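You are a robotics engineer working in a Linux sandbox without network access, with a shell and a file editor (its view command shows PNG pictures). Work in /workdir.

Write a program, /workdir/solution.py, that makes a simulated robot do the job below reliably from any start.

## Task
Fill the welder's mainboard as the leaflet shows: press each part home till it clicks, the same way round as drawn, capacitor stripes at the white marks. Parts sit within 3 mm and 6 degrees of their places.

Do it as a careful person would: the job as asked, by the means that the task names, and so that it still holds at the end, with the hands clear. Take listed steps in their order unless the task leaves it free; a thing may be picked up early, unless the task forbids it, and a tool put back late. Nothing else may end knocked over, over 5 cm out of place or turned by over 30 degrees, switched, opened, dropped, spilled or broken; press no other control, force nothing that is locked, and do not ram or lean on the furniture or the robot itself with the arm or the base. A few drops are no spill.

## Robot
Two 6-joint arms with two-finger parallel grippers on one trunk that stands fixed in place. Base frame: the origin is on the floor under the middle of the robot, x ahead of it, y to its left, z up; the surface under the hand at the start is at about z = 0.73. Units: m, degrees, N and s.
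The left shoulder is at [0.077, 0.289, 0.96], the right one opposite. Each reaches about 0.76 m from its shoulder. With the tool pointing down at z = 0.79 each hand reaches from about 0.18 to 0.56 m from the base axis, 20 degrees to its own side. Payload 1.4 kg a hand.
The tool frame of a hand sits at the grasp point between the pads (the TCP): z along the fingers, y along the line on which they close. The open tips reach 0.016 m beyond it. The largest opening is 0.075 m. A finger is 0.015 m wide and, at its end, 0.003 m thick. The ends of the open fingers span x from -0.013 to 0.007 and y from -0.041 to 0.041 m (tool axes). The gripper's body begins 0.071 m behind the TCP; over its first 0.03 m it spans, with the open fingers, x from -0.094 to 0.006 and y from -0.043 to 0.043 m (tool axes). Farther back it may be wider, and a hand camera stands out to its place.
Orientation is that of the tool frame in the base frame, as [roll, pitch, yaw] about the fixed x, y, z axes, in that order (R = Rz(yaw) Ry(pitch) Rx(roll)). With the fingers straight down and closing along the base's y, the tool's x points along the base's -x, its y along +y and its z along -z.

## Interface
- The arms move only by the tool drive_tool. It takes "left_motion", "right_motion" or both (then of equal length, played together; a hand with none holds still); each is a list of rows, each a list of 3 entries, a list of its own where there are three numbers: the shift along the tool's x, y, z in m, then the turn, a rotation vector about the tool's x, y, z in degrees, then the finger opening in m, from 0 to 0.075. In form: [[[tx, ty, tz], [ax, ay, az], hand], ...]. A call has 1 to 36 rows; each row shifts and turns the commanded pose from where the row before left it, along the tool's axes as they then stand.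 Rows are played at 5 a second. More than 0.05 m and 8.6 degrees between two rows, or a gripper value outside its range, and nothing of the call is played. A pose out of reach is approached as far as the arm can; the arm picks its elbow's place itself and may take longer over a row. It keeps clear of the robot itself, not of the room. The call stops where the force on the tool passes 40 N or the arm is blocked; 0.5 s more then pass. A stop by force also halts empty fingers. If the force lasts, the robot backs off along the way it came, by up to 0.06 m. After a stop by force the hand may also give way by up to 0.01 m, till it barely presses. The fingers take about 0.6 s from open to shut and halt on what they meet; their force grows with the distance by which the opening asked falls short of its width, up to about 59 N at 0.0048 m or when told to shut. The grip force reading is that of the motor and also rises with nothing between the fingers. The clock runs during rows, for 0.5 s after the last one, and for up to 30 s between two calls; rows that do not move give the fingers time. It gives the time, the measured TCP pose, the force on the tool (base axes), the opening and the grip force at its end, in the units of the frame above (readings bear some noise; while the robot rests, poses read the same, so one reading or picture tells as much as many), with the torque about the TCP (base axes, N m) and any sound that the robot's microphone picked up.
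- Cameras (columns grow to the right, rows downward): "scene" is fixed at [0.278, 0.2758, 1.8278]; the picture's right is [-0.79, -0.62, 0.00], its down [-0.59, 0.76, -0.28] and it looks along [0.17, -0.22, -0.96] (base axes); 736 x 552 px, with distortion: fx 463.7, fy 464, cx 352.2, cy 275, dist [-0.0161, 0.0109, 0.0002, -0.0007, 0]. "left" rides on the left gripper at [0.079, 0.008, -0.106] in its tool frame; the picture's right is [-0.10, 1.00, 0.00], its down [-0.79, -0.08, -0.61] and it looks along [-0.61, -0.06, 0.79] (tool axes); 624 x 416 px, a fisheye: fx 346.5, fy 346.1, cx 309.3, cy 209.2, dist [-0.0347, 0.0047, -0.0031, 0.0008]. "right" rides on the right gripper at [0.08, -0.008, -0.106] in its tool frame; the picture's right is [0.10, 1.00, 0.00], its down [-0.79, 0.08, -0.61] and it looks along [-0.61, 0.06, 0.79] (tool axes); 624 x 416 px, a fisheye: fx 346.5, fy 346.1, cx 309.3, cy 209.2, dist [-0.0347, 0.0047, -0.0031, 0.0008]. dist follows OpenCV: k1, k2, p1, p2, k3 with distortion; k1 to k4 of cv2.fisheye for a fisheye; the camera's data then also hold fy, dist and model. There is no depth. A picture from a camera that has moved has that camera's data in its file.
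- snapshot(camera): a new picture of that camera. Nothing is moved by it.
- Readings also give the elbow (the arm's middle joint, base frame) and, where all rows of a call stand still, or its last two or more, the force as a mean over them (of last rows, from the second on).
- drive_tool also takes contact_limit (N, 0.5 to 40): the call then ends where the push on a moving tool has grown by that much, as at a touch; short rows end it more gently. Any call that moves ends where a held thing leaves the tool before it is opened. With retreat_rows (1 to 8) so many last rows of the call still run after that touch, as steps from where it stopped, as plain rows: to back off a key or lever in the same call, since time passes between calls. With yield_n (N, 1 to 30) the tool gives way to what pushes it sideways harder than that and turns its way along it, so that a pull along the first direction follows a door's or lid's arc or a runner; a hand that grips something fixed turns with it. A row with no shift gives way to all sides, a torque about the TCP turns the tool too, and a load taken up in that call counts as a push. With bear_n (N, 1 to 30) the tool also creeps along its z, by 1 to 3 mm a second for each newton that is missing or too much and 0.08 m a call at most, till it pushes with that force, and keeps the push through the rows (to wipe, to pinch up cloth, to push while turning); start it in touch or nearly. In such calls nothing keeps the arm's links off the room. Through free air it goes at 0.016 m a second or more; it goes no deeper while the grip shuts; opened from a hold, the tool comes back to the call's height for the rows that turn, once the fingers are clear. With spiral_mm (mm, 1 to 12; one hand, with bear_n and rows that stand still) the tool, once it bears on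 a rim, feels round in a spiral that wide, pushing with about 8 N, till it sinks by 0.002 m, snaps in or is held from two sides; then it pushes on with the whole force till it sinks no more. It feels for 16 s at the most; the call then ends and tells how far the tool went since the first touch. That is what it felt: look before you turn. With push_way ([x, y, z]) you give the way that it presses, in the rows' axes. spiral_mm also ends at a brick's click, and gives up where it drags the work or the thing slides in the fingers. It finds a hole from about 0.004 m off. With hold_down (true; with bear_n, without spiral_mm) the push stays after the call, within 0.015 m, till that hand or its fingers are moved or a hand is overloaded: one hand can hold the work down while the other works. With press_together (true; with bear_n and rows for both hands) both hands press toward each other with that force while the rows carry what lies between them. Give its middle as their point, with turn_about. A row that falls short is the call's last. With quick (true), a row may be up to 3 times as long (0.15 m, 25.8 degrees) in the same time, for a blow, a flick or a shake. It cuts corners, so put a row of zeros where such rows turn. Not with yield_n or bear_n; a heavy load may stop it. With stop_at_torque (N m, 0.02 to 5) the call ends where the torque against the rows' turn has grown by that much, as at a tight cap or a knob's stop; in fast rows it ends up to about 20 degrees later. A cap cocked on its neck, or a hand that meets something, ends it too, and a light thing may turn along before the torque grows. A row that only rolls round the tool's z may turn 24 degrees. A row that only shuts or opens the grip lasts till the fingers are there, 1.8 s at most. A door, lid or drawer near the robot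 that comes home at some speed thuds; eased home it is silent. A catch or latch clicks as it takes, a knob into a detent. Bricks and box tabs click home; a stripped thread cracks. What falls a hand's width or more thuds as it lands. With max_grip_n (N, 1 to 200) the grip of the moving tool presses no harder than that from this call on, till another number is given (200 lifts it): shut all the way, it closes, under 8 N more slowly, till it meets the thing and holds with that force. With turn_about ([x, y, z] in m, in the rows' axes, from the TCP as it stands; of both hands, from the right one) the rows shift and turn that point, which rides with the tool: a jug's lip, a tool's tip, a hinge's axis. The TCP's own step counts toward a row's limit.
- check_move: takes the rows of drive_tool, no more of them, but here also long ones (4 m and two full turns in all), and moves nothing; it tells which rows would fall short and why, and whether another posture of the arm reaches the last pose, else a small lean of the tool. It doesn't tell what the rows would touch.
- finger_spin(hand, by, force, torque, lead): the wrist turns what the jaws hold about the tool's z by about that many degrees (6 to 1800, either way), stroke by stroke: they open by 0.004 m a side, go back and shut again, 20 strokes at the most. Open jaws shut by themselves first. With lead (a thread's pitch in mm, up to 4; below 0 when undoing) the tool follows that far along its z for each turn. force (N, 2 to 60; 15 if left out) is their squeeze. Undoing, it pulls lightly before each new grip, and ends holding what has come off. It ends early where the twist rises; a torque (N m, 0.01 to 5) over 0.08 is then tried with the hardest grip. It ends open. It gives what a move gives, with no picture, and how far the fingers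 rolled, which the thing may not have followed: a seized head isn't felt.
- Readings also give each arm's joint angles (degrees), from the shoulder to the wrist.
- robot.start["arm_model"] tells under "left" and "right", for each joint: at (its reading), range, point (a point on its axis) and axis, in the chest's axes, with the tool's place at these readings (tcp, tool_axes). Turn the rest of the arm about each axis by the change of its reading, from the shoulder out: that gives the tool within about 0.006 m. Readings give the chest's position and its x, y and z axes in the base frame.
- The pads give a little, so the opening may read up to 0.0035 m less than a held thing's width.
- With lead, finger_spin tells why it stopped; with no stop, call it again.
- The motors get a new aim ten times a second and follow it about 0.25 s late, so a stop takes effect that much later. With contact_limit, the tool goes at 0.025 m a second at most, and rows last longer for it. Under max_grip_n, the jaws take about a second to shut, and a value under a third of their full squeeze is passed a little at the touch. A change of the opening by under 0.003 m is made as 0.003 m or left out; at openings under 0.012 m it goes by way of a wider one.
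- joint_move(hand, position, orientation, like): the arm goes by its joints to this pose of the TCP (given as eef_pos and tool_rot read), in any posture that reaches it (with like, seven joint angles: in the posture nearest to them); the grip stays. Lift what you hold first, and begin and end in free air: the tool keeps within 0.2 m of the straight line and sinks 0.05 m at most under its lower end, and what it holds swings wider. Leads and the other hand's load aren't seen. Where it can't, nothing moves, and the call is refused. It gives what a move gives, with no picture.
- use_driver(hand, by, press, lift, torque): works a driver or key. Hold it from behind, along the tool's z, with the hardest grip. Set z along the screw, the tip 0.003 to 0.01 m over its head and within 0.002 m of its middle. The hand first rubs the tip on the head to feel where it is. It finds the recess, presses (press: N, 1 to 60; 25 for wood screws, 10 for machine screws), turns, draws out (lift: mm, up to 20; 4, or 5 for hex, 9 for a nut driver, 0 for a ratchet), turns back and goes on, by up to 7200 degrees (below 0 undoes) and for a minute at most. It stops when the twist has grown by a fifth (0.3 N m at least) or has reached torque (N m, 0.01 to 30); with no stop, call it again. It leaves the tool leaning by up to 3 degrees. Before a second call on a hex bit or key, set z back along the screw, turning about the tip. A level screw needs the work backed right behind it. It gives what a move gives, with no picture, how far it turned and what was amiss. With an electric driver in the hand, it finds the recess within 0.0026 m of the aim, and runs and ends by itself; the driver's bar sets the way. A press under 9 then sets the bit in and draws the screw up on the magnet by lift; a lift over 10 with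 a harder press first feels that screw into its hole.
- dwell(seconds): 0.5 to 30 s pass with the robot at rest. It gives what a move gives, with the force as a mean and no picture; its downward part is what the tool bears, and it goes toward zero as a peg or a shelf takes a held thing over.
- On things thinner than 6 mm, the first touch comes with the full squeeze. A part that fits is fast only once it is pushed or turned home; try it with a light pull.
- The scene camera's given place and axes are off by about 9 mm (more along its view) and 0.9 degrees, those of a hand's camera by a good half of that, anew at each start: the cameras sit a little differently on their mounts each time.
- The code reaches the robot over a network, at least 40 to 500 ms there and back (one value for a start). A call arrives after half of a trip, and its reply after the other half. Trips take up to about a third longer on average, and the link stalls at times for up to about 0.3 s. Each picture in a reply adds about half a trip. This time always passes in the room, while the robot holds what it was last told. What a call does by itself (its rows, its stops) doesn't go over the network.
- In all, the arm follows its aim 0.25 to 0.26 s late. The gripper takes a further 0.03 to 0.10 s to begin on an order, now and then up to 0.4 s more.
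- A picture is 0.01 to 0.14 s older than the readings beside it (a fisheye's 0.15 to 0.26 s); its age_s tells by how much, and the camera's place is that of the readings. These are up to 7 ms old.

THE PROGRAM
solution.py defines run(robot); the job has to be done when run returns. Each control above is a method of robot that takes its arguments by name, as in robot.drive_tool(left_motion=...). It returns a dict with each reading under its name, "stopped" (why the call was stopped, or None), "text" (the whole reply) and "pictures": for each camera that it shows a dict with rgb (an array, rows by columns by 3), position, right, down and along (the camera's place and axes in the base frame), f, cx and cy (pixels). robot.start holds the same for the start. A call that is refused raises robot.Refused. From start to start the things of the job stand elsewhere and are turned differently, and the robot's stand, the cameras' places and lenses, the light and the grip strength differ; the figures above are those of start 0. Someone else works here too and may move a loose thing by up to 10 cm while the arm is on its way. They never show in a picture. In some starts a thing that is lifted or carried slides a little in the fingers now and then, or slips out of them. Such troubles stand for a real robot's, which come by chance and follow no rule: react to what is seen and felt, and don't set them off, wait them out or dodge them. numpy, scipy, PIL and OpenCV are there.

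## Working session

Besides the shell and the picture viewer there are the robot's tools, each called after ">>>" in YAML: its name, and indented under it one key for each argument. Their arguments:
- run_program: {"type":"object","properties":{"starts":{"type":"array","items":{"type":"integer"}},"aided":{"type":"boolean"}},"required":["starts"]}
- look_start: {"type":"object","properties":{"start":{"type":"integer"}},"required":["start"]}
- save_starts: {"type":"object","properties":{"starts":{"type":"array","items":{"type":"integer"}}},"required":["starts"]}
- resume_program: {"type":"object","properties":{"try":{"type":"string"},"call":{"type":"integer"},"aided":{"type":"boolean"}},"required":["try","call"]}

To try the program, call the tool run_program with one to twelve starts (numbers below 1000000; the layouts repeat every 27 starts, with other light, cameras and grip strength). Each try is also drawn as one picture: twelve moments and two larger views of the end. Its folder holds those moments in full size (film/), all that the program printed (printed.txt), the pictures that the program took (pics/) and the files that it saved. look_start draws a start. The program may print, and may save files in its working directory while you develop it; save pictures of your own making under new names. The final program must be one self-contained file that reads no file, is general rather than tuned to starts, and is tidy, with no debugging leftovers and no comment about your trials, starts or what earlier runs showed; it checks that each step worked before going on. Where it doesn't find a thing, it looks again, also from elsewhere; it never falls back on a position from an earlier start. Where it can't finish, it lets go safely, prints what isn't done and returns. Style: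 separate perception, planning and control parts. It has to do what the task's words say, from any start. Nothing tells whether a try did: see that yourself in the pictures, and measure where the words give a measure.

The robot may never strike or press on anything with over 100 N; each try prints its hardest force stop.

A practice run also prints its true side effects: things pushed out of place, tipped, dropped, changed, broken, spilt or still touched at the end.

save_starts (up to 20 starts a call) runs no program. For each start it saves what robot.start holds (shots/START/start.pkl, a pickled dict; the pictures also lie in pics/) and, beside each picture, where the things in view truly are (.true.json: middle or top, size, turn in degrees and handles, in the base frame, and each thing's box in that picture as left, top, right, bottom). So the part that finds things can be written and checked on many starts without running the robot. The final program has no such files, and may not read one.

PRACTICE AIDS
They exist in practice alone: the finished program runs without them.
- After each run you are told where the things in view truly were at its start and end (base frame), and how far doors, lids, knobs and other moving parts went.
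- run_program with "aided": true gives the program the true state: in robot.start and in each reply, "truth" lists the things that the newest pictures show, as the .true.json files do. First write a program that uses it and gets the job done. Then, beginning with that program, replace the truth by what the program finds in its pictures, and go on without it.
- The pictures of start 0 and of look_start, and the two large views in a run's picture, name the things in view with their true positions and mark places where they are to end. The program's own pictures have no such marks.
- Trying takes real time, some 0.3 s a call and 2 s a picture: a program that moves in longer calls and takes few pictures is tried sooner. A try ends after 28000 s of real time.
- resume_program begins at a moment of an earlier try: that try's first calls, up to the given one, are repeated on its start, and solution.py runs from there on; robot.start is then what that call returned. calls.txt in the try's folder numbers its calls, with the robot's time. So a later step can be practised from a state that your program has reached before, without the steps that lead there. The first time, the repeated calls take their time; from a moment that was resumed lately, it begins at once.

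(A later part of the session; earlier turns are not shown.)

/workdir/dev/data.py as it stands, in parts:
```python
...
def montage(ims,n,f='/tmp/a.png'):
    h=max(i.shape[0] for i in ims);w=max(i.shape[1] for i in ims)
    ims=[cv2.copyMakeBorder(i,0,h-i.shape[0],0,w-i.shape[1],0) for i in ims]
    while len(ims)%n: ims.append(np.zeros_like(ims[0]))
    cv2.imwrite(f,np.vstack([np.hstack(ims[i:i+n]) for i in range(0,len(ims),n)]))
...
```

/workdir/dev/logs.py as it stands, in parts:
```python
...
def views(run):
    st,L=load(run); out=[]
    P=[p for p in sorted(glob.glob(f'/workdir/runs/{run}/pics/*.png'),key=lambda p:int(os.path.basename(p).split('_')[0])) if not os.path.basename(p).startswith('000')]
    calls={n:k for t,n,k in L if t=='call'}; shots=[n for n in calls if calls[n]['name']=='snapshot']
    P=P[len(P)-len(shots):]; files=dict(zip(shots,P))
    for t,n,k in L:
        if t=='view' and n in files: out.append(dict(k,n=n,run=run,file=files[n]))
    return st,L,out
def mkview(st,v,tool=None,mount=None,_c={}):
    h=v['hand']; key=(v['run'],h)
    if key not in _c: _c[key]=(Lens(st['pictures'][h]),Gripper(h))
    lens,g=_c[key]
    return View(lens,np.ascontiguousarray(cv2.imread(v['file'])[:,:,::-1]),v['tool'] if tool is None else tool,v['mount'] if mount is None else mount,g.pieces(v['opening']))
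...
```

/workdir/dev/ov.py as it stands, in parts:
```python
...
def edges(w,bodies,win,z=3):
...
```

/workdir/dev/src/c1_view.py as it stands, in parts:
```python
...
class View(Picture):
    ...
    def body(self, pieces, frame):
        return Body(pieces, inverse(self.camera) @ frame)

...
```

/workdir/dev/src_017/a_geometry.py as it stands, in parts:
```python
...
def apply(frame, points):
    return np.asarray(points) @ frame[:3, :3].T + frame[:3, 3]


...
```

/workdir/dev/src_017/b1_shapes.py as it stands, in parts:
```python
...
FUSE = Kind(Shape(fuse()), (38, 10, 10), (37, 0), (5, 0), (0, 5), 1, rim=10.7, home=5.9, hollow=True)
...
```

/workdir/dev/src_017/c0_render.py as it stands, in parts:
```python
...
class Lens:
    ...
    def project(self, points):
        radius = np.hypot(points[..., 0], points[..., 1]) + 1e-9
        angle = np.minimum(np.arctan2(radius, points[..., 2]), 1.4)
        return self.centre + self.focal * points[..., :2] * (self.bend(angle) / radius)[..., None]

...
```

```bash
cd /workdir/dev; cat src/d_kinematics.py src/f_control.py
```

```text
# --------------------------------------------------------------- Arm model

JOINTS = [0, 1, 3, 4, 5, 6]
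SHOULDER, ELBOW = 1, 2
ELBOW_MIN = 25 * DEG


class Chain:
    """Forward and inverse kinematics of one arm, as its motors read."""

    def __init__(self, start, hand):
        model = start["arm_model"][hand]
        chest = pose(start["chest position"], np.array(start["chest axes"]).T)
        self.zero = np.radians(model["at"])[JOINTS]
        self.limits = np.radians(model["range"])[JOINTS].T
        self.limits[0, ELBOW] = ELBOW_MIN
        self.points = apply(chest, np.array(model["point"])[JOINTS])
        axes = np.array(model["axis"])[JOINTS] @ chest[:3, :3].T
        self.axes = axes / np.linalg.norm(axes, axis=1, keepdims=True)
        tool = chest @ pose(model["tcp"], np.array(model["tool_axes"]).T)
        self.tool = pose(tool[:3, 3], turn(turn_vector(tool[:3, :3])))

    def solve(self, joints):
        """Tool pose and its Jacobian in the base axes."""
        frame, axes, points = np.eye(4), [], []
        for axis, point, angle in zip(self.axes, self.points, joints - self.zero):
            axes.append(frame[:3, :3] @ axis)
            points.append(apply(frame, point))
            rotation = turn(axis * angle)
            frame = frame @ pose(point - rotation @ point, rotation)
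        frame = frame @ self.tool
        axes = np.array(axes)
        return frame, np.vstack([np.cross(axes, frame[:3, 3] - points).T, axes.T])

    def forward(self, joints):
        return self.solve(joints)[0]

    def reach(self, goal, joints):
        """Joints nearest to the goal pose, and how far they miss it."""
        weight = np.array([1, 1, 1, 0.3, 0.3, 0.3])
        for _ in range(30):
            frame, jacobian = self.solve(joints)
            error = weight * pose_error(frame, goal)
            free = np.ones(6, bool)
            for _ in range(2):
                usable = weight[:, None] * jacobian * free
                step = np.linalg.solve(usable.T @ usable + 1e-5 * np.eye(6), usable.T @ error)
                free &= np.where(step > 0, joints < self.limits[1], joints > self.limits[0])
                if free.all():
                    break
            step *= min(1.0, 0.4 / max(np.abs(step).max(), 1e-9))
            moved = np.clip(joints + step, *self.limits)
            if np.abs(moved - joints).max() < 1e-5:
                break
            joints = moved
        return joints, np.linalg.norm(error)

    def read(self, reply, hand):
        """Joint angles refined by the finer reading of the tool's pose."""
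        joints = np.radians(reply[hand + "_joint angles"])[JOINTS]
        frame, jacobian = self.solve(joints)
        error = pose_error(frame, read_pose(reply, hand))
        weight = spread(0.08, 0.05)
        normal = jacobian.T @ weight @ jacobian + np.eye(6) / (0.04 * DEG) ** 2
        return joints + np.linalg.solve(normal, jacobian.T @ weight @ error)


def pose_error(frame, goal):
    """Shift and turn from a pose to a goal, in the base axes."""
    return np.r_[goal[:3, 3] - frame[:3, 3], turn_vector(goal[:3, :3] @ frame[:3, :3].T)]


def read_pose(reply, hand):
    rotation = Rotation.from_euler("xyz", reply[hand + "_tool_rot"], degrees=True)
    return pose(reply[hand + "_eef_pos"], rotation.as_matrix())


def read_camera(data):
    return pose(data["position"], turn(turn_vector(np.array([data["right"], data["down"], data["along"]]).T)))


class Calibration:
    """Each arm's joint and tool offsets and the board's pose, filtered from sightings of the board."""

    def __init__(self, chains):
        self.chains = chains
        self.slots = {hand: np.arange(12) + 12 * k for k, hand in enumerate(chains)}
        self.state = np.zeros(30)
        arm = np.r_[np.array([1.5, 0.7, 0.7, 2, 2, 2]) * DEG, [1.5 * MM] * 2, 2.5 * MM, [0.3 * DEG] * 3]
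        board = np.r_[0.1, 0.1, 6 * MM, 0.1 * DEG, 0.1 * DEG, 20 * DEG]
        self.covariance = np.diag(np.r_[arm, arm, board] ** 2)
        self.board = None

    def offsets(self, hand):
        values = self.state[self.slots[hand]]
        return values[:6], step_pose(values[6:])

    def tool(self, hand, links):
        """The true tool pose, and its Jacobian in the base axes."""
        joints, tip = self.offsets(hand)
        frame, jacobian = self.chains[hand].solve(links + joints)
        return frame @ tip, jacobian

    def reach(self, hand, goal, links):
        joints, tip = self.offsets(hand)
        reached, miss = self.chains[hand].reach(goal @ inverse(tip), links + joints)
        return reached - joints, miss

    def sight(self, hand, links, seen, information):
        """Take in the board's pose as seen in the tool's frame; False if it can't be right."""
        if self.board is None:
            found = self.tool(hand, links)[0] @ seen
            self.board = upright((*found[:2, 3], TABLE + BOARD_HEIGHT), yaw_of(found))
        tool, jacobian = self.tool(hand, links)
        error = step_between(tool @ seen, self.board)
        lever = adjoint(inverse(seen))
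        slope = np.zeros((6, 30))
        slope[:, self.slots[hand]] = -lever @ np.c_[adjoint(pose(rotation=tool[:3, :3].T)) @ jacobian, np.eye(6)]
        slope[:, 24:] = np.eye(6)
        noise = 4 * np.linalg.inv(information + spread(50, 20)) + lever @ np.linalg.inv(spread(0.7, 0.15)) @ lever.T
        weight = np.linalg.inv(slope @ self.covariance @ slope.T + noise)
        if error @ weight @ error > 100:
            return False
        gain = self.covariance @ slope.T @ weight
        step = -gain @ error
        self.state += step
        self.board = self.board @ step_pose(step[24:])
        self.covariance -= gain @ slope @ self.covariance
        return True


# ----------------------------------------------------------------- Control

STIFFNESS = np.array([80.0, 80, 80, 10, 10, 10])
# How far a command must lead its link to drag it backward and forward.
FRICTION = np.radians([[-0.58, -2.25, -0.9, -1.3, -1.22, -0.94], [0.56, 1.75, 0.8, 1.15, 1.17, 0.94]])
# Play between motor and link, and the lead at which it is taken up.
PLAY = np.radians([[0.19, 0.08, 0, 0, 0.12, 0.09], [0.15, 1.6, 1, 1, 1, 0.85]])
# How far a joint strays from where a short move should leave it.
SCATTER = np.radians([0.1, 0.08, 0.2, 0.08, 0.07, 0.1])
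SMALLEST_MOVE = np.radians([0.04, 0.04, 0.08, 0.06, 0.06, 0.1])


class Halted(Exception):
    """The robot has cut a move short."""


class Arm:
    """One arm, moved joint by joint with its friction made up for."""

    def __init__(self, robot, hand, calibration):
        self.robot, self.hand, self.calibration = robot, hand, calibration
        self.chain = calibration.chains[hand]
        self.friction = FRICTION.copy()
        self.jaw = WIDEST
        self.correction = np.eye(4)
        self.push = np.zeros(3)
        self.sounds = []
        self.command = self.chain.read(robot.start, hand)
        self.aim = self.chain.forward(self.command)
        self.in_step = False
        self.take(robot.start)

    def take(self, reply):
        self.reply = reply  #dev
        self.sense(self.chain.read(reply, self.hand))
        self.opening = reply[self.hand + "_opening"]
        self.sounds += re.findall(r"\b(snap|pop)", reply.get("text", "").partition("heard:")[2])
        if "heard:" in reply.get("text", ""):  #dev
            say("heard", reply["text"].partition("heard:")[2].split("\n")[0])  #dev

    def sense(self, joints):
        self.joints = joints
        self.links = joints - PLAY[0] * np.clip((self.command - joints) / PLAY[1], -1, 1)

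    def tool(self, links=None):
        return self.correction @ self.calibration.tool(self.hand, self.links if links is None else links)[0]

    def jacobian(self, links, point):
        """How a point that rides with the tool moves and turns, in the base axes."""
        frame, jacobian = self.calibration.tool(self.hand, links)
        return adjoint(pose(-frame[:3, :3] @ point)) @ jacobian

    def reach(self, goal, links=None):
        return self.calibration.reach(self.hand, inverse(self.correction) @ goal,
                                      self.links if links is None else links)

    def jump(self, joints):
        """Let the arm find its own way to these joints; the command is then known exactly."""
        frame = self.chain.forward(joints)
        position = frame[:3, 3].round(4)
        angles = Rotation.from_matrix(frame[:3, :3]).as_euler("xyz", degrees=True).round(1)
        like = np.insert(np.degrees(joints), 2, 0)
        try:
            self.robot.joint_move(hand=self.hand, position=position.tolist(), orientation=angles.tolist(),
                                  like=like.round(1).tolist())
        except self.robot.Refused:
            return
        self.aim = pose(position, Rotation.from_euler("xyz", angles, degrees=True).as_matrix())
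        self.command, self.in_step = joints, True
        self.take(self.robot.dwell(seconds=0.6))

    def regain_step(self):
        """In free air: after a stop, make the robot's command the one that is assumed here."""
        if not self.in_step:
            self.jump(self.links + self.friction.mean(axis=0))

    def rows_to(self, command):
        """Rows that take the commanded pose to these joints, rounded as the robot rounds them."""
        goal, rows = self.chain.forward(command), []
        step = step_between(self.aim, goal)
        count = int(max(np.linalg.norm(step[:3]) / 0.047, np.linalg.norm(step[3:]) / (8 * DEG))) + 1
        for left in range(count, 0, -1):
            step = step_between(self.aim, goal) / left
            shift, angles = step[:3].round(4), np.degrees(step[3:]).round(2)
            self.aim = self.aim @ pose(shift, turn(np.radians(angles)))
            rows.append([shift.tolist(), angles.tolist(), round(float(self.jaw), 4)])
        self.command = command
        return rows

    def play(self, commands):
        """Send joint commands, five a second."""
        low, high = self.chain.limits
        commands = np.clip(commands, np.where(np.arange(6) == ELBOW, 0.5 * ELBOW_MIN, low), high)
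        rows = [entry for command in commands for entry in self.rows_to(command)]
        for first in range(0, len(rows), 36):
            reply = self.robot.drive_tool(**{self.hand + "_motion": rows[first:first + 36]})
            self.take(reply)
            if reply["stopped"] or "out of reach" in reply["text"]:
                say("!!", reply["stopped"], re.findall("out of reach.*", reply["text"]))  #dev
                self.aim, self.command, self.push = read_pose(reply, self.hand), self.joints, np.zeros(3)
                self.in_step = False
                if not reply["stopped"]:
                    self.regain_step()
                raise Halted

    def lead(self, sides):
        return np.where(sides > 0, self.friction[1], self.friction[0])

    def slack(self, share=0.6):
        """A command under which no joint slips."""
        middle = self.friction.mean(axis=0)
        return self.links + middle + share * (np.clip(self.command - self.links, *self.friction) - middle)

    def follow(self, path, least=SMALLEST_MOVE, learn=True):
        """Take the links along a path of joint angles; a joint doesn't turn back for less than the least move."""
        commands, resting = [], self.slack()
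        held, sides, run = self.links, np.zeros(6), np.zeros(6)
        for links in path:
            move = links - held
            moving = (np.abs(move) > least) | (move * sides > 0)
            turning = moving & (move * sides <= 0)
            sides = np.where(moving, np.sign(move), sides)
            if turning.any() and not commands:
                commands.append(np.where(turning, held + 0.85 * self.lead(sides), resting))
            run = np.where(turning, 0, run) + moving * np.abs(move)
            held = np.where(moving, links, held)
            commands.append(np.where(sides == 0, resting, held + self.lead(sides)))
        self.push = np.zeros(3)
        self.play(commands + commands[-1:])
        if learn and np.abs(held - self.links).max() > 1.5 * DEG:
            say("out of step", ((held - self.links) / DEG).round(1))  #dev
            self.in_step = False
        if learn and self.in_step:
            miss = np.clip(held - self.links, -0.6 * DEG, 0.6 * DEG) * (run > 0.5 * DEG)
            self.friction += 0.4 * miss * [sides < 0, sides > 0]
            self.friction = np.clip(self.friction, FRICTION - 0.9 * DEG, FRICTION + 0.9 * DEG)

    def line(self, links, goal, shares):
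        """The joints at these shares of the straight way to a goal."""
        start, path = self.tool(links), []
        for share in shares:
            links = self.reach(blend(start, goal, share), links)[0]
            path.append(links)
        return path

    def glide(self, *legs):
        """Move the tool in straight lines; a leg is a goal pose and a step length."""
        path = [self.links]
        for goal, pace in legs:
            step = step_between(self.tool(path[-1]), goal)
            count = int(max(np.linalg.norm(step[:3]), 0.3 * np.linalg.norm(step[3:])) / pace) + 2
            shares = np.arange(1, count + 1) / count
            path += self.line(path[-1], goal, 0.4 * shares + 0.3 * (1 - np.cos(np.pi * shares)))
        self.follow(path[1:], 2 * SMALLEST_MOVE)

    def creep(self, goal):
        """Go slowly toward a pose that the tool may not get to."""
        rows = int(np.linalg.norm(goal[:3, 3] - self.tool()[:3, 3]) / (2.5 * MM)) + 2
        self.follow(self.line(self.links, goal, np.arange(1, rows + 1) / rows), learn=False)

    def landing(self, links, grip, goal):
        """How a held part would miss its goal if the shoulder lowered it, and how the joints change that."""
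        jacobian = self.jacobian(links, grip[:3, 3])
        onto_level = np.eye(6)
        onto_level[:2, 2] = -jacobian[:2, SHOULDER] / jacobian[2, SHOULDER]
        return onto_level @ pose_error(self.tool(links) @ grip, goal), onto_level @ jacobian

    def nudge(self, grip, goal, height, leeway):
        """Bring a held part closer to this height over its goal with the fewest joints; False if it is there."""
        error, jacobian = self.landing(self.links, grip, goal)
        error[2] += height
        return self.correct(error, jacobian, leeway)

    def steer(self, goal, leeway):
        return self.correct(pose_error(self.tool(), goal), self.jacobian(self.links, np.zeros(3)), leeway)

    def correct(self, error, jacobian, leeway):
        error, jacobian = error / leeway, jacobian / leeway[:, None]
        if np.abs(error).max() < 1:
            return False
        options = []
        for count in range(1, 7):
            for chosen in map(list, itertools.combinations(range(6), count)):
                move = np.zeros(6)
                move[chosen] = np.linalg.lstsq(jacobian[:, chosen], error, rcond=None)[0]
                risk = ((jacobian[:, chosen] * SCATTER[chosen]) ** 2).sum()
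                options.append((((jacobian @ move - error) ** 2).sum() + risk, move))
        move = min(options, key=lambda option: option[0])[1]
        self.follow([self.links + move * share for share in (0.5, 1)])
        return True

    def lower(self, point, depth):
        """Lower a point that rides with the tool, by the shoulder alone."""
        move = np.eye(6)[SHOULDER] * -depth / self.jacobian(self.links, point)[2, SHOULDER]
        self.follow([self.links + move * share for share in np.linspace(0, 1, 6)[1:]], learn=False)

    def bear(self, point, force, way, goal=None, rows=5):
        """Press with a point that rides with the tool, ready to give this way, while the tool goes to a goal."""
        shares = np.linspace(0, 1, rows + 1)
        path = [self.links] * len(shares) if goal is None else self.line(self.links, goal, shares)
        jacobians = [self.jacobian(links, point) for links in path]
        giving = np.linalg.solve(jacobians[-1], np.r_[way / np.linalg.norm(way) * MM, 0, 0, 0]) / (0.05 * DEG)
        middle, band = self.friction.mean(axis=0), np.ptp(self.friction, axis=0) / 2
        ready = band * np.clip(giving + (path[-1] - self.links) / (0.3 * DEG), -1, 1)
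        commands = [links + middle + ready + jacobian[:3].T @ push / STIFFNESS
                    for links, jacobian, push in zip(path, jacobians, np.linspace(self.push, force, len(shares)))]
        self.push = force
        self.play([commands[0] - 0.15 * ready] + commands[1:] + commands[-1:])

    def relax(self):
        """Slowly take all push off the tool."""
        rows = 2 + int(np.linalg.norm(self.push) / 4)
        self.push = np.zeros(3)
        self.play(np.linspace(self.command, self.links + self.friction.mean(axis=0), rows + 1)[1:])

    def set_jaw(self, opening):
        self.jaw = min(opening, WIDEST)
        self.play([self.slack(0.85)] * 2)


class Eye:
    """A hand's camera."""

    def __init__(self, robot, arm):
        self.robot, self.arm, self.gripper = robot, arm, Gripper(arm.hand)
        data = robot.start["pictures"][arm.hand]
        self.lens = Lens(data)
        self.mount = self.nominal = inverse(read_camera(data)) @ arm.chain.forward(arm.joints)
        self.mount_prior = carried(spread((2.8, 2.8, 5.5), 0.4), self.mount)
        self.settle_mount(self.view(data))

    def view(self, data):
        return View(self.lens, data["rgb"], self.arm.tool(), self.mount, self.gripper.pieces(self.arm.opening))

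    def look(self):
        """A new view; the camera's data tell where the arm has crept to since its last reading."""
        arm = self.arm
        data = self.robot.snapshot(camera=arm.hand)["pictures"][arm.hand]
        arm.sense(arm.chain.reach(read_camera(data) @ self.nominal, arm.joints)[0])
        return self.view(data)

    def settle_mount(self, view):
        fit = view.find_mount(self.mount, self.mount_prior)
        if fit.likeness > 0.55:
            self.mount, self.mount_prior = fit.frame, self.mount_prior + 0.1 * fit.information
        return fit
```

```bash
cd /workdir/dev; cat src/e_planning.py; cat log.py dv.py logs.py ov.py ids.py dv_top.py mk.sh final.sh
```

```text
# ---------------------------------------------------------------- Planning

SIDES = {"left": 1, "right": -1}
WIDEST = 0.075
CARRY_HEIGHT = 68 * MM
# The hand's camera, in the tool frame, has to stay ahead of the robot's body.
HAND_CAMERA = np.array([0.08, 0, -0.106])
BODY_FRONT = 0.21
# Successive tries at a socket: by how many mm the part comes down short, along and across.
ENTRIES = ((3.5, 5.0), (4.5, 7.5), (2.5, 2.5))
ALL_ROUND = sorted(range(-150, 181, 30), key=abs)
# The arm is unsteady when its elbow is straighter than this.
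ELBOW_SAFE = 33 * DEG


def bounds(frame, points):
    """The box round some points: its pose, half its size, and its edges' radius."""
    return frame @ pose((points.min(axis=0) + points.max(axis=0)) / 2), np.ptp(points, axis=0) / 2, 0.0


def part_box(kind, frame):
    return frame @ pose(kind.middle), kind.size / 2, kind.size[0] / 2 if kind.round else 0.0


class Obstacles:
    """Boxes round everything that stands on the table."""

    def __init__(self, scene, without=()):
        board = scene.board
        hulls = CRADLE.hulls + ([] if BARE_BOARD in without else BARE_BOARD.hulls)
        self.boxes = [bounds(board @ scene.stand, STAND.outline)]
        self.boxes += [bounds(board, triangles.reshape(-1, 3)) for triangles in hulls]
        self.boxes += [bounds(board @ place.frame, place.shape.outline) for place in LEAFLET if place not in without]
        self.boxes += [part_box(place.kind, board @ place.seat) for place in scene.filled if place not in without]
        self.boxes += [part_box(item.kind, item.frame) for item in scene.loose if item not in without]

    def clearance(self, points):
        least, middle = 0.05, points.mean(axis=0)
        radius = np.linalg.norm(points - middle, axis=1).max()
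        for frame, half, rounding in self.boxes:
            if np.linalg.norm(frame[:3, 3] - middle) < radius + np.linalg.norm(half) + least:
                beyond = np.abs(apply(inverse(frame), points)) - half + [rounding, rounding, 0]
                across = np.linalg.norm(np.maximum(beyond[:, :2], 0), axis=1) + np.minimum(beyond[:, :2].max(axis=1), 0)
                least = min(least, np.maximum(across - rounding, beyond[:, 2]).min())
        return least


class Grasp:
    """A way to hold a part: the tool's pose in the part's frame, and the width between the pads."""

    def __init__(self, kind, heading, tilt, tips=None):
        self.kind, self.tips = kind, kind.tips if tips is None else tips
        tool = tool_pose((0, 0, 0), heading, tilt)
        closing = tool[:3, 1]
        self.pinch = (kind.pinch + closing * (closing @ (kind.middle - kind.pinch))
                      + UP * max(self.tips + 5 * MM - kind.pinch[2], 0))
        height = self.tips + 16 * MM * np.cos(tilt) + 6.5 * MM * abs(np.sin(tilt))
        self.tool = shifted(tool, self.pinch + tool[:3, 2] * (self.pinch[2] - height) / np.cos(tilt))
        self.width = kind.size[0] if kind.round else np.abs(closing) @ kind.size


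class Roll:
    """The same hold once the part is rolled into another stance, but for a lean that it drops by itself."""

    def __init__(self, grasp, kind, lean):
        self.kind, self.width = kind, grasp.width
        tool = kind.attitude @ inverse(grasp.kind.attitude) @ grasp.tool
        self.tool = turned(tool, apply(inverse(grasp.tool), grasp.pinch), tool[:3, 1] * lean * np.sign(tilt_of(tool)))
        self.possible = abs(tool[2, 1]) < 0.15 and -47 * DEG < tilt_of(self.tool) < 52 * DEG


def plain_holds(kind):
    """Grasps to move a part by, each as (grasp, hold at the end, cost)."""
    headings = range(0, 360, 30 if kind.round else 90)
    heights = {kind.tips, max(kind.size[2] - 11 * MM, kind.tips)}
    for heading, tilt, tips in itertools.product(headings, (-30, -20, -10, 0, 10, 20, 30, 40, 45, 50), heights):
        grasp = Grasp(kind, heading * DEG, tilt * DEG, tips)
        if grasp.width < WIDEST - 10 * MM:
            yield grasp, grasp, (tilt / 30) ** 2 + 2 * (tips > kind.tips) + (heading != 90)


def rolling_holds(kind):
    """Grasps to roll a toppled part a quarter turn toward upright."""
    targets = [stance for stance in kind.base.stances if stance.rolls == kind.rolls - 1]
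    for heading, tilt, target in itertools.product(range(0, 360, 45 if kind.round else 90), (-40, -35, 40, 45), targets):
        grasp = Grasp(kind, heading * DEG, tilt * DEG)
        for lean in (0, 5, 10):
            roll = Roll(grasp, target, lean * DEG)
            if roll.possible:
                yield grasp, roll, (lean / 6) ** 2


class Entry:
    """A leaning pose over the seat, with one corner dipped in, short of the corner that it is swept into."""

    def __init__(self, kind, side, attempt=0):
        mating = kind.plug > 0
        self.side = side
        self.sweep = np.r_[mating * [side, 1], 0]
        self.short = self.sweep * np.r_[ENTRIES[attempt], 0] * MM * ([1, 0.4, 1] if kind is COVER else 1)
        low = -self.sweep if kind.hollow else self.sweep
        lean = mating * np.array(kind.lean) * DEG
        self.corner = low * np.r_[kind.plug, 0] / 2
        rotation = turn([-low[1] * lean[1], low[0] * lean[0], 0])
        touch = self.corner - self.short + UP * (kind.rim - kind.home - mating.any() * MM)
        self.frame = pose(touch - rotation @ self.corner, rotation)


class Stop:
    """One end of a transfer: what it costs, and the gap to leave at each pad."""

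    def __init__(self, cost=np.inf, gap=0.0):
        self.cost, self.gap = cost, gap


class Pick:
    """A hand's grasp on a part as it lies, and the hold in which it will set the part down."""

    def __init__(self, hand, item, grasp, stop, release=None):
        self.hand, self.item, self.grasp, self.release = hand, item, grasp, release or grasp
        self.cost, self.gap = stop.cost, stop.gap


class Plan:
    """How one hand takes one part to its place, or to a spot on the table."""

    def __init__(self, pick, drop, place=None, side=0, spot=None):
        self.pick, self.drop, self.place, self.side, self.spot = pick, drop, place, side, spot
        self.cost = pick.cost + drop.cost


def cheapest(options):
    return min((option for option in options if option and option.cost < np.inf),
               key=lambda option: option.cost, default=None)


class Planner:
    """Chooses grasps that suit both where a part lies and where it goes."""

    def __init__(self, calibration, scene):
        self.calibration, self.scene = calibration, scene
        self.failed = []
        camera = Shape([block(75, 0, 50, 56, -128, -92, GREY)])
        self.skins = {}
        for hand in SIDES:
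            gripper = Gripper(hand)
            self.skins[hand] = ({side: shape.skin(5 * MM) for side, shape in gripper.fingers.items()},
                                np.vstack([gripper.palm.skin(10 * MM), camera.skin(8 * MM)]))

    def hand_points(self, hand, tool, opening):
        fingers, body = self.skins[hand]
        return apply(tool, np.vstack([skin + [0, side * opening / 2, 0] for side, skin in fingers.items()] + [body]))

    def posture(self, hand, tool):
        """The joints for a tool pose, with the elbow up and the wrist unwound, and how far they miss it."""
        offset = tool[:2, 3] - self.calibration.chains[hand].points[0, :2]
        bearing = -np.arctan2(offset[1], offset[0])
        return self.calibration.reach(hand, tool, np.r_[bearing, np.radians([40, 75, 40, 90]), bearing])

    def strain(self, hand, tool):
        """How awkward a tool pose is for the arm; infinite if it is out of reach."""
        if SIDES[hand] * tool[1, 3] < -0.15:
            return np.inf
        chain, (links, miss) = self.calibration.chains[hand], self.posture(hand, tool)
        ahead = apply(chain.forward(links), HAND_CAMERA)[0] - BODY_FRONT
        if miss > 0.5 * MM or ahead < 0 or links[ELBOW] < ELBOW_SAFE:
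            return np.inf
        margin = np.minimum(links - chain.limits[0], chain.limits[1] - links) / DEG
        near_ends = np.maximum([8, 8, 32, 8, 8, 8] - margin, 0) / [3, 3, 7, 3, 3, 3]
        stretched = max(6 - (links[ELBOW] - ELBOW_SAFE) / DEG, 0)
        return (near_ends ** 2).sum() + stretched ** 2 + max(2.5 - ahead / (10 * MM), 0) ** 2

    def doubt(self, hand, grasp):
        """What has failed on this part makes the same grasp, and the same hand, dearer."""
        return sum(1.5 + 1.5 * np.allclose(pick.grasp.tool, grasp.tool) for pick in self.failed if pick.hand == hand)

    def lookout(self, pick):
        """A pose over a part from which the hand's camera sees it well."""
        tool = pick.item.frame @ pick.grasp.tool
        outward = (tool[:3, 3] - self.calibration.chains[pick.hand].points[0]) * [1, 1, 0]
        outward /= np.linalg.norm(outward)
        above = at_height(tool, pick.item.frame[2, 3] + 85 * MM)[:3, 3]
        mild = np.clip(tilt_of(tool), -10 * DEG, 25 * DEG)
        options = [(tool_pose(above - back * MM * outward, heading_of(tool), tilt), back / 10 + 10 * abs(tilt - mild))
                   for back in (0, 20, 40, 60) for tilt in (mild, tilt_of(tool))]
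        return min(options, key=lambda option: self.strain(pick.hand, option[0]) + option[1])[0]

    def stop(self, hand, grasp, frame, obstacles, widest, wanted, passing=()):
        """Rate a grasp on a part in this pose, and in those that it passes while held."""
        tool = frame @ grasp.tool
        others = [other @ grasp.tool for other in passing]
        cost = 0.0
        lifted = shifted(tool, UP * (self.scene.board[2, 3] + CARRY_HEIGHT - frame[2, 3]))
        for stage, weight in [(tool, 0.5), (lifted, 0.1)] + [(other, 0.5) for other in others]:
            cost += weight * self.strain(hand, stage)
            if cost == np.inf:
                return Stop()
        points = self.hand_points(hand, tool, grasp.width)
        if (points[:, 2] - 0.07 * np.linalg.norm(points - tool[:3, 3], axis=1)).min() < frame[2, 3] - 2 * MM:
            return Stop()
        gap = min(max(obstacles.clearance(points) / 2, 2 * MM), widest, (WIDEST - grasp.width) / 2)
        room = min([gap, obstacles.clearance(self.hand_points(hand, tool, grasp.width + 2 * gap))]
                   + [obstacles.clearance(self.hand_points(hand, other, grasp.width)) for other in others])
        if room < 0.15 * wanted:
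            return Stop()
        return Stop(cost + (5 * max(1 - room / wanted, 0)) ** 2 + 12 * (room < 0.4 * wanted), gap)

    def table_stop(self, hand, grasp, frame, obstacles):
        return self.stop(hand, grasp, frame, obstacles, 9 * MM, 6 * MM)

    def insertions(self, place):
        """Every hand, grasp and side by which a part can go into this place, with its rating."""
        kind, goal = place.kind, self.scene.board @ place.seat
        shared = [other for other in LEAFLET if set(other.label.split()) & set(place.label.split())]
        obstacles = Obstacles(self.scene, [BARE_BOARD] + shared + self.scene.on_table() + self.scene.items(kind))
        twists = (0, -15, 15, -30, 30, -45, 45) if kind.round else (0,)
        options = []
        for hand, twist, tilt in itertools.product(SIDES, twists, range(-5, 50, 5)):
            if SIDES[hand] * goal[1, 3] > -0.1:
                grasp = Grasp(kind, (90 + twist) * DEG, tilt * DEG)
                drops = {side: self.stop(hand, grasp, goal, obstacles, 4 * MM, 4 * MM, [goal @ Entry(kind, side).frame])
                         for side in ((-1, 1) if kind.plug[0] else (0,))}
                side = min(drops, key=lambda side: drops[side].cost)
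                drops[side].cost += ((tilt - (8 if kind is FUSE else 20)) / 14) ** 2 + (twist / 40) ** 2
                drops[side].cost += self.doubt(hand, grasp)
                if drops[side].cost < np.inf:
                    options.append((hand, grasp, side, drops[side]))
        return options

    def plan(self, place):
        """The best plan to bring a part to this place, or nearer to that; None if there is none."""
        items, insertions = self.scene.items(place.kind), self.insertions(place)
        fallen = [item for item in items if item not in self.scene.on_table()]
        standing = [item for item in items if not item.kind.rolls]
        for group in (fallen, standing, items):
            direct = cheapest(self.direct(item, place, insertions) for item in group if item in standing)
            if direct and direct.cost < min(drop.cost for *_, drop in insertions) + 9:
                return direct
            detour = cheapest(self.righting(item, place) if item.kind.rolls else self.detour(item, place, insertions)
                              for item in group)
            if direct or detour:
                return detour if detour and (direct is None or detour.pick.cost < direct.pick.cost - 5) else direct
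        return None

    def direct(self, item, place, insertions):
        obstacles = Obstacles(self.scene, [item])
        return cheapest(Plan(Pick(hand, item, grasp, self.table_stop(hand, grasp, item.frame, obstacles)), drop, place, side)
                        for hand, grasp, side, drop in insertions)

    def picks(self, item, holds, frame=None):
        """The best few of these holds on a part, as it lies or as it would lie in another pose."""
        obstacles, picks = Obstacles(self.scene, [item]), []
        for (grasp, release, cost), hand in itertools.product(holds, SIDES):
            stop = self.table_stop(hand, grasp, item.frame if frame is None else frame, obstacles)
            stop.cost += cost + self.doubt(hand, grasp)
            if stop.cost < np.inf:
                picks.append(Pick(hand, item, grasp, stop, release))
        return sorted(picks, key=lambda pick: pick.cost)[:8]

    def spots(self, item, place, swings):
        """Free spots on the table, the roomiest and nearest first, each turned by these degrees from the place."""
        obstacles, goal = Obstacles(self.scene, [item]), self.scene.board @ place.seat
        around = np.c_[circle(0.5 * np.linalg.norm(item.kind.size[:2]), 12), np.zeros(12)]
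        around = np.vstack([around, around + UP * BOARD_HEIGHT])
        grid = [np.array([x, y, self.scene.table()]) for x in np.arange(0.36, 0.6, 0.04) for y in row(23, 0.04)]
        room = [min(obstacles.clearance(around + point), 35 * MM) for point in grid]
        score = [np.linalg.norm(point - goal[:3, 3]) + 0.5 * np.linalg.norm(point - item.frame[:3, 3]) - 20 * gap
                 for point, gap in zip(grid, room)]
        return [upright(grid[index], yaw_of(goal) + swing * DEG)
                for index in np.argsort(score)[:60] if room[index] > 5 * MM for swing in swings]

    def handy_spots(self, item, place, insertions):
        """Those from which an upright part can go straight to its place."""
        obstacles = Obstacles(self.scene, [item])
        least = min((drop.cost for *_, drop in insertions), default=0)
        for spot in self.spots(item, place, (0, 25, -25, 50, -50)):
            if any(self.table_stop(hand, grasp, spot, obstacles).cost + drop.cost < least + 5
                   for hand, grasp, _, drop in insertions if drop.cost < least + 4):
                yield spot

    def moving(self, picks, spots):
        """The best plan that takes a part by one of these picks to one of these spots."""
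        if not picks:
            return None
        obstacles, best = Obstacles(self.scene, [picks[0].item]), None
        for count, spot in enumerate(spots):
            best = cheapest([best] + [Plan(pick, self.table_stop(pick.hand, pick.release, spot, obstacles), spot=spot)
                                      for pick in picks])
            if best and best.cost < picks[0].cost + 2 + count / 20:
                break
        return best

    def detour(self, item, place, insertions):
        """A plan that takes a part by any grasp, and stands it on a better spot."""
        picks = self.picks(item, plain_holds(item.kind))
        return (self.moving(picks, self.handy_spots(item, place, insertions))
                or self.moving(picks, self.spots(item, place, ALL_ROUND)))

    def righting(self, item, place):
        """A plan that rolls a toppled part toward upright, or first lays it where that can be done."""
        holds, spots = list(rolling_holds(item.kind)), self.spots(item, place, ALL_ROUND)
        plan = self.moving(self.picks(item, holds), spots)
        if plan and plan.cost < 14:
            return plan
        handy = (spot for spot in spots if any(pick.cost < 4 + 3 * len(self.failed) for pick in self.picks(item, holds, spot)))
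        return self.moving(self.picks(item, plain_holds(item.kind)), handy) or plan

    def clearing(self, place):
        """A plan that moves a neighbour away from a part that is hemmed in."""
        pairs = itertools.product(self.scene.items(place.kind), self.scene.loose)
        gaps = {other: np.linalg.norm(other.centre() - item.centre()) for item, other in pairs if other is not item}
        plans = (self.moving(self.picks(other, plain_holds(other.kind)), self.spots(other, place, ALL_ROUND))
                 for other in sorted(gaps, key=gaps.get) if gaps[other] < 0.1)
        return next(filter(None, plans), None)

    def put_back(self, plan):
        """A plan to stand the part that is in the hand on the table again."""
        pick = plan.pick
        return (self.moving([pick], self.handy_spots(pick.item, plan.place, self.insertions(plan.place)))
                or Plan(pick, pick, spot=pick.item.frame))


import pickle as _pk, time as _time, traceback as _tb
_LOG=[]; _N=[0]
def note(tag,**k): _LOG.append((tag,_N[0],k))
_TXT=[]
np.set_printoptions(suppress=True,linewidth=200,legacy='1.25') if int(np.__version__[0])>1 else np.set_printoptions(suppress=True,linewidth=200)
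def mmdeg(error): return (error * np.repeat([1 / MM, 1 / DEG], 3)).round(1)
def say(*a):
    _TXT.append(f'{_N[0]:4d} '+' '.join(map(str,a)))
    with open('say.txt','a') as f: f.write(_TXT[-1]+'\n')
class _Rec:
    def __init__(s,robot): s.r=robot; s.start=robot.start; s.Refused=robot.Refused
    def __getattr__(s,name):
        def call(**k):
            rep=getattr(s.r,name)(**k); _N[0]+=1
            note('call',name=name,args=k,reply={a:({c:{x:y for x,y in p.items() if x!='rgb'} for c,p in b.items()} if a=='pictures' and b else b) for a,b in rep.items()})
            return rep
        return call
_view=Eye.view
def _v(s,data):
    v=_view(s,data); v.n=_N[0]; note('view',hand=s.arm.hand,tool=s.arm.tool(),mount=s.mount,opening=s.arm.opening,links=s.arm.links,joints=s.arm.joints,command=s.arm.command); return v
Eye.view=_v
_run=run
def run(robot):
    t=_time.process_time()
    try: _run(_Rec(robot))
    finally:
        _pk.dump((robot.start,_LOG),open('log.pkl','wb')); print('cpu',round(_time.process_time()-t),' '.join(l.split('RESULT')[1].strip().replace(' ',':') for l in _TXT if 'RESULT' in l and not l.endswith(' 0')))


_fill = Job.fill
def _limited(self, place):
    if _N[0] > 1250:
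        return False
    return _fill(self, place)
Job.fill = _limited
ROUNDS = 9
from lib import *
import os
def views(run):
    st,L=load(run); out=[]
    P=[p for p in sorted(glob.glob(f'/workdir/runs/{run}/pics/*.png'),key=lambda p:int(os.path.basename(p).split('_')[0])) if not os.path.basename(p).startswith('000')]
    calls={n:k for t,n,k in L if t=='call'}; shots=[n for n in calls if calls[n]['name']=='snapshot']
    P=P[len(P)-len(shots):]; files=dict(zip(shots,P))
    for t,n,k in L:
        if t=='view' and n in files: out.append(dict(k,n=n,run=run,file=files[n]))
    return st,L,out
def mkview(st,v,tool=None,mount=None,_c={}):
    h=v['hand']; key=(v['run'],h)
    if key not in _c: _c[key]=(Lens(st['pictures'][h]),Gripper(h))
    lens,g=_c[key]
    return View(lens,np.ascontiguousarray(cv2.imread(v['file'])[:,:,::-1]),v['tool'] if tool is None else tool,v['mount'] if mount is None else mount,g.pieces(v['opening']))
def up(a): return np.clip(a,0,255).astype(np.uint8)[::-1,::-1,::-1]
from logs import *
def obs(run):
    st,L,V=views(run); byn={v['n']:v for v in V}; out=[]
    for t,n,k in L:
        if t=='observe' and n in byn: out.append(dict(byn[n],**k))
    return st,out
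def edges(w,bodies,win,z=3):
    x0,y0,x1,y1=win
    im=cv2.resize(np.clip(w.image[y0:y1,x0:x1],0,255).astype(np.uint8),None,fx=z,fy=z,interpolation=cv2.INTER_CUBIC)
    w.lens.rays.setdefault(z,None)
    if w.lens.rays[z] is None: w.lens.rays[z]=w.lens.grid(z)
    r=Rendering(w.lens,bodies,np.array(win),w.up,z); P=r.patch
    e=np.zeros(P.shape,bool); e[1:]|=P[1:]!=P[:-1]; e[:,1:]|=P[:,1:]!=P[:,:-1]
    o=im.copy(); own=r.owners[P]; o[e]=(0,255,255); o[e&(own==0)]=(255,0,255)
    g=lambda a:(255*(a/255.)**.7).astype(np.uint8)
    return up(g(im)),up(g(o))
def bodies_of(w,o):
    sc=Scene(); sc.filled=[LEAFLET[i] for i in o['filled']]
    return [Body([(KINDS[o['kind']].shape,HERE)],o['part']),Body(sc.board_pieces(),o['board']),w.hand]
def show(st,o,half=(80,70),z=3):
    w=mkview(st,o); b=bodies_of(w,o); c=w.lens.project(apply(o['part'],[0,0,.012])).astype(int)
    c=np.clip(c,half,w.lens.size-half); return edges(w,b,np.r_[c-half,c+half],z)
if __name__=='__main__':
    ims=[]
    for a in sys.argv[1:]:
        s,n=a.split(':'); st,O=obs(s if '_' in s else f'010_start{s}'); o=min(O,key=lambda o:abs(o['n']-int(n))); print(o['n'],KINDS[o['kind']].name); ims+=show(st,o)
    montage(ims,4)


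_IDS={0: (0.321, 0.096, 0.965, 0.257, -0.473, 0.961), 1: (0.271, 0.448, 0.984, 0.25, -0.474, 0.961), 2: (0.31, 0.117, 0.967, 0.247, -0.474, 0.962), 3: (0.269, 0.455, 0.962, 0.313, -0.114, 0.964), 4: (0.268, 0.46, 0.961, 0.316, -0.111, 0.965), 5: (0.318, 0.098, 0.966, 0.25, -0.478, 0.962), 6: (0.305, 0.135, 1.001, 0.251, -0.479, 1.005), 7: (0.263, 0.459, 0.992, 0.259, -0.461, 0.995), 8: (0.269, 0.458, 0.96, 0.312, -0.11, 0.966), 9: (0.271, 0.448, 0.962, 0.342, -0.199, 0.964), 10: (0.265, 0.452, 0.961, 0.34, -0.201, 0.964), 11: (0.302, 0.143, 1.015, 0.298, -0.148, 0.964), 12: (0.313, 0.104, 0.966, 0.307, -0.134, 1.008), 13: (0.306, 0.132, 0.965, 0.259, -0.461, 0.962), 14: (0.268, 0.455, 1.01, 0.257, -0.466, 0.999), 15: (0.298, 0.152, 0.997, 0.26, -0.464, 0.992), 16: (0.262, 0.458, 0.961, 0.294, -0.161, 1.004), 17: (0.275, 0.448, 0.961, 0.253, -0.479, 0.99), 18: (0.322, 0.085, 0.967, 0.331, -0.217, 0.964), 19: (0.264, 0.055, 0.967, 0.247, -0.48, 1.021)}
def _which(robot):
    v=np.r_[robot.start['left_eef_pos'],robot.start['right_eef_pos']]
    return min(_IDS,key=lambda n:np.abs(v-_IDS[n]).max())

_TESTS={0:[('T1','drop'),('C4','drop'),('K2','flip')],1:[('L1','drop'),('G1','drop'),('T1','flip')],2:[('Q1','drop'),('C6','drop'),('L1','flip')],
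 3:[('K1','drop'),('X1','drop'),('C5','flip')],4:[('F1',''),('F2','drop'),('F1 F2','drop'),('D1','drop')],6:[('T1','drop'),('L1','drop'),('C1','drop')]}
ROUNDS=8
def run(robot):
    job=Job(robot); job.begin()
    for label,how in _TESTS[_which(robot)]:
        place=[p for p in LEAFLET if p.label==label][0]
        if _N[0]>650: break
        say('TEST',label,how)
        try:
            if how=='flip':
                for item in job.scene.items(place.kind): item.frame=item.frame@upright(0,np.pi)
                job.scene.sought=Item(place.kind,job.scene.board)
            if how=='drop':
                job.scene.sought=Item(place.kind,job.scene.board)
                for _ in range(3):
                    plan=job.choose(place); w=job.use(plan.pick.hand); job.scene.sought=plan.pick.item
                    if w.approach(plan.pick) and w.pick(plan): break
                w.rise()
                tool=w.arm.tool()
                w.arm.glide((turned(tool,np.zeros(3),tool[:3,2]*0+np.cross(tool[:3,1],UP)*32*DEG),APPROACH))
                w.let_go(WIDEST)
                say('dropped at',job.scene.sought.frame[:3,3].round(3))
                _f=job.scene.sought
                w.arm.robot.dwell(seconds=1.5)
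                _search=job.search
                job.search([place.kind])
            job.fill(place)
        except Exception:
            say(_tb.format_exc())
    job.park()
#!/bin/bash
# usage: mk.sh [extra files]  -> dev build of solution.py
cd /workdir/dev; cat src/*.py "$@" log.py > ../solution.py; python3 -m py_compile ../solution.py
#!/bin/bash
cd /workdir/dev; cat src/*.py | grep -v '#dev$' > ../solution.py; python3 -m py_compile ../solution.py
```

```bash
cd /workdir; head -90 runs/017_start17/say.txt | cut -c1-220
```

```text
  33 missing {}
  33 PLAN F1 left tilt 10 side -1 cost 0.0 [0.352 0.197 0.728] 
  35 look True True [] [ 3.   0.5 -2.4  0.1 -0.2 -0.8] 0.58
  37 down [ 2.  -0.  -2.6 -0.1 -0.2  0.6] [-0.6  0.5 -0.   0.1 -0.2 -0.1] 0.43
  40 down [ 3.1  0.1 -3.6  0.  -0.9  0.2] [-3.7 -1.6 -0.2  0.2 -0.2 -0.3] 0.36
  40 PLAN F1 left tilt 5 side -1 cost 1.5 [0.355 0.198 0.729] 
  43 look True True [] [-0.7 -0.9 -2.6 -0.  -0.1  0.6] 0.63
  45 down [-0.1 -0.4 -3.6  0.1  0.1 -0.3] [-0.8  0.1 -0.1  0.1 -0.2  0.3] 0.49
  48 down [-1.5 -0.2 -2.4  0.1  0.4  0.1] [-2.5 -0.2 -0.3  0.2 -0.2 -0.4] 0.48
  53 shut 36.7 38.0 [-1.4  0.2  0.   0.2 -0.3 -0.2]
  58 hover  [ 2.8  0.5 24.8] [-0.3  5.6 -0.5] b0.82 p0.61 -0.0  
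  60 hover  [ 4.5  4.1 14.6] [0.7 4.8 0.5] b0.81 p0.57 -0.2  
  61 aim    [5.  2.7 7.7] [ 0.2  4.7 -0.1]   
  63 touch  [3.7 2.1 5.8] [-0.   4.8 -0.1]   
  65 sweep  [-1.  -1.2  3.1] [-0.5  5.2 -1.4] b0.80 p0.57 -0.2  
  66 F6     [-0.3 -0.6  2.7] [ 0.5 -0.1 -1.1]   F4.2
  67 heard  snap
  67 F13    [ 0.7 -1.4 -1.3] [ 0.6 -0.2 -1.4]  SNAP F15.8
  68 RESULT F1 0
  70 PLAN F2 left tilt 25 side -1 cost 1.5 [0.496 0.316 0.728] 
  72 look True True [] [ 1.7 -0.7 -3.  -0.1 -0.2 -2.9] 0.63
  74 down [ 1.3  0.2 -3.9  0.1  0.2 -0.1] [ 0.7  0.  -0.1 -0.2 -0.1  1.6] 0.45
  78 down [ 0.2 -0.7 -3.6 -0.  -0.  -0.2] [-2.8  1.6 -0.3  0.3 -0.1 -1.2] 0.08
  78 PLAN F2 left tilt 30 side -1 cost 4.4 [0.499 0.315 0.728] 
  81 look True True [] [ 0.5 -0.1 -4.9 -0.2  0.1 -0.7] 0.66
  83 down [-0.6  0.4 -3.4 -0.   0.   0.1] [ 2.  -0.9 -0.1 -0.4 -0.1  3.1] 0.5
  87 down [-2.3 -0.  -4.4  0.   0.7 -0.2] [-3.2  1.1 -0.2  0.3 -0.  -1.3] 0.17
  87 PLAN F2 left tilt 35 side -1 cost 6.7 [0.502 0.314 0.727] 
  90 look True True [] [-3.7  1.8 -3.  -0.1 -0.5  1.7] 0.69
  92 down [ 1.1  0.9 -3.2  0.3  0.   0.1] [ 6.6 -1.   0.   0.4 -0.1 -3.4] 0.22
  92 PLAN F2 left tilt 30 side -1 cost 8.5 [0.498 0.316 0.724] 
  95 look True True [] [ 0.3 -0.2 -1.1 -0.  -0.4 -4.1] 0.56
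  97 down [-1.1  0.5 -5.1  0.   0.2 -0.1] [ 4.2 -2.  -0.2 -0.5 -0.1  4.8] 0.36
  97 PLAN F2 left tilt 35 side -1 cost 11.2 [0.499 0.316 0.723] 
 100 look True True [] [ 3.  -0.9 -1.9 -0.2 -0.3  3.8] 0.72
 102 down [ 0.6 -0.1 -4.4  0.3 -0.2  0.1] [ 9.4  0.6 -0.1  0.5 -0.1 -3.7] 0.37
 102 PLAN F2 left tilt 40 side -1 cost 12.7 [0.502 0.315 0.721] 
 105 look True True [] [ 1.2 -0.2 -1.5 -0.1 -0.  -6. ] 0.67
 107 down [ 0.6  0.2 -3.8  0.3  0.1  0.1] [ 2.8  2.  -0.2  0.2 -0.1 -1.6] 0.28
 107 PLAN F2 left tilt 40 side -1 cost 16.1 [0.503 0.315 0.72 ] 
 110 look True True [] [ 1.9 -1.3 -1.7 -0.2 -0.1  3. ] 0.68
 112 down [ 0.9  0.3 -4.2  0.1  0.2 -0.1] [ 3.5  1.2  0.2  0.3  0.1 -1.8] 0.44
 116 down [-0.6 -0.1 -8.7  0.1  0.3 -0.1] [-4.1 -1.3 -0.3  0.9 -0.2 -4.4] 0.52
 118 shut 0.0 38.0 [-2.3  0.1 -1.5  0.1  0.1  0.2]
 119 PLAN F2 left tilt 35 side -1 cost 19.7 [0.504 0.313 0.727] 
 122 look False False [('fuse', array([0.545, 0.147, 0.758])), ('fuse', array([0.5  , 0.136, 0.76 ])), ('fuse', array([0.493, 0.184, 0.763])), ('fuse', array([0.555, 0.097, 0.757]))] [0. 0. 0. 0. 0. 0.] 0.68
 122 PLAN F2 left tilt 40 side 0 cost 16.9 [0.493 0.184 0.763] DETOUR fuse h-106 -> fuse [0.36 0.16] h-90 t40
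 125 look False False [] [0. 0. 0. 0. 0. 0.] 0.78
 125 PLAN D1 left tilt 0 side 0 cost 0.1 [0.308 0.378 0.732] DETOUR bridge h-0 -> bridge [0.36 0.16] h0 t0
 127 look True True [('fuse', array([0.478, 0.335, 0.723]))] [-1.5  4.   0.8 -1.   1.1  0.1] 0.95
 129 down [ 0.1  0.  -2.4 -0.2  0.3  0.2] [-0.4 -0.1 -1.   0.1  0.6 -0.2] 0.94
 131 down [ 0.6  0.6 -3.1  0.  -0.1  0. ] [ 0.  -0.6 -0.1 -0.1  0.9 -0. ] 0.92
 133 shut 32.9 34.0 [-1.3 -0.   0.4  0.   0.2 -0.2]
 141 set down [ 0.8 -0.   4.  -0.1 -0.2 -0. ] p0.89 0.0 [-0.5, -0.7, 0.6]
 143 PLAN D1 left tilt 25 side -1 cost 0.1 [0.361 0.16  0.725] 
 145 look True True [] [-0.3 -0.2  4.3 -0.1  0.1  0.3] 0.94
 147 down [ 1.2  0.1 -3.5  0.2  0.  -0.1] [-0.2 -0.1 -0.1 -0.2  0.3  0. ] 0.93
 149 down [ 0.1 -0.4 -4.2  0.2  0.  -0.2] [ 0.3  1.  -0.  -0.2  0.4 -0.1] 0.93
 151 shut 32.8 34.0 [ 0.8 -0.6  0.6 -0.5 -0.1  0.1]
 156 hover  [ 2.1 -4.8 25.1] [-7.2 -4.9 -0.1] b0.81 p0.88 -0.9  
 158 hover  [ 3.2 -2.9 13.2] [-7.2 -4.4  0. ] b0.79 p0.86 -0.8  
 160 aim    [ 3.9 -2.3 11. ] [-7.4 -4.7 -0. ]   
 162 touch  [ 3.6 -5.2  4. ] [-8.1 -4.4 -0.1]   
 165 sweep  [-0.1 -0.8  2.2] [-8.3 -4.8 -0.2] b0.79 p0.86 -0.9  
 166 F6     [ 1.4 -1.3  2.7] [ 0.1  0.1 -0.2]   F5.5
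 167 F13    [ 1.7 -2.9 -0.2] [-0.3  0.2 -0.3]   F16.0
 168 heard  snap
 168 F19    [ 1.5 -6.5 -4.3] [-0.9  0.4 -0.5]  SNAP F23.2
 169 RESULT D1 0
 171 PLAN K2 left tilt 20 side -1 cost 0.0 [0.564 0.258 0.725] 
 173 look True True [] [ 2.1 -1.1 -1.4 -1.  -0.3 -1.9] 0.9
 175 down [-1.8 -0.  -5.9  0.2  0.4 -0.2] [-0.5  0.3  1.  -0.3  0.5 -0.6] 0.88
 179 down [ 0.3 -0.8 -3.9  0.2  0.  -0.2] [-0.   1.4  0.2 -0.4 -0.1  0.2] 0.83
 181 shut 29.0 30.0 [-0.4  0.4  0.4  0.1  0.   0.2]
 186 hover  [ 3.1 -2.1 25.2] [-7.6 -4.8 -0.3] b0.78 p0.78 0.1  
 188 hover  [ 4.  -2.1 13.1] [-7.6 -5.4 -0.4] b0.76 p0.78 -0.1  
 191 aim    [ 3.4 -3.7  7.6] [-8.2 -5.2  0.1]   
 193 touch  [ 3.4 -3.3  6.6] [-8.1 -5.3  0.1]   
 196 sweep  [0.3 0.3 1.6] [-8.4 -5.4 -0.4] b0.74 p0.78 -0.4  
 197 F6     [1.4 0.6 1.9] [ 0.1 -0.1 -0.2]   F4.6
 198 F13    [ 1.9 -1.3 -0.8] [-0.3 -0.  -0.3]   F15.1
 199 F19    [ 2.4 -3.6 -3. ] [-0.6  0.1 -0.5]   F22.4
 200 heard  snap
 200 F25    [ -0.3  -6.8 -10.2] [-1.5  0.4 -0.3]  SNAP F28.6
 201 RESULT K2 0
 203 PLAN K1 left tilt 20 side -1 cost 0.4 [0.491 0.248 0.725] 
 205 look True True [] [ 0.2  0.  -0.1 -0.7  0.2 -0.4] 0.9
 207 down [-0.6 -1.3 -4.2 -0.  -0.1  0.1] [-0.4  1.   0.2  0.2  0.6  0.1] 0.87
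 209 down [ 1.2  0.3 -3.   0.2 -0.1 -0.3] [-0.3 -0.8 -0.4 -0.7  0.3 -1.1] 0.82
 211 shut 29.0 30.0 [-1.  -0.1 -0.3  0.2  0.2  0. ]
```

```bash
cd /workdir/dev; export OMP_NUM_THREADS=1; cat lib.py; cat > fz.py <<'EOF'
from ov import *
def downs(run,kind='fuse'):
    st,L,V=views(run); byn={v['n']:v for v in V}; out=[]
    for t,n,k in L:
        if t=='down' and k['kind']==kind and n in byn: out.append(dict(byn[n],**k))
    return st,out
def crop_(w,frame,half=(48,48),z=4):
    b=[w.body(FUSE.pieces,frame),w.hand]
    c=w.lens.project(apply(b[0].frame,[0,0,.005])).astype(int); c=np.clip(c,half,w.lens.size-half)
    return edges(w,b,np.r_[c-half,c+half],z)
if __name__=='__main__':
    ims=[]
    for a in sys.argv[1:]:
        s,n=a.split(':'); st,O=downs(f'017_start{s}'); o=min(O,key=lambda o:abs(o['n']-int(n))); ims+=crop_(mkview(st,o),o['frame'])
    montage(ims,4)
EOF
python3 fz.py 17:37 17:40 17:74 17:78 17:92 17:116
```

```text
import glob,pickle,sys
for _f in sorted(glob.glob('/workdir/dev/src/*.py')): exec(compile(open(_f).read(),_f,'exec'))
from data import *
np.set_printoptions(precision=2,suppress=True,linewidth=220)
```

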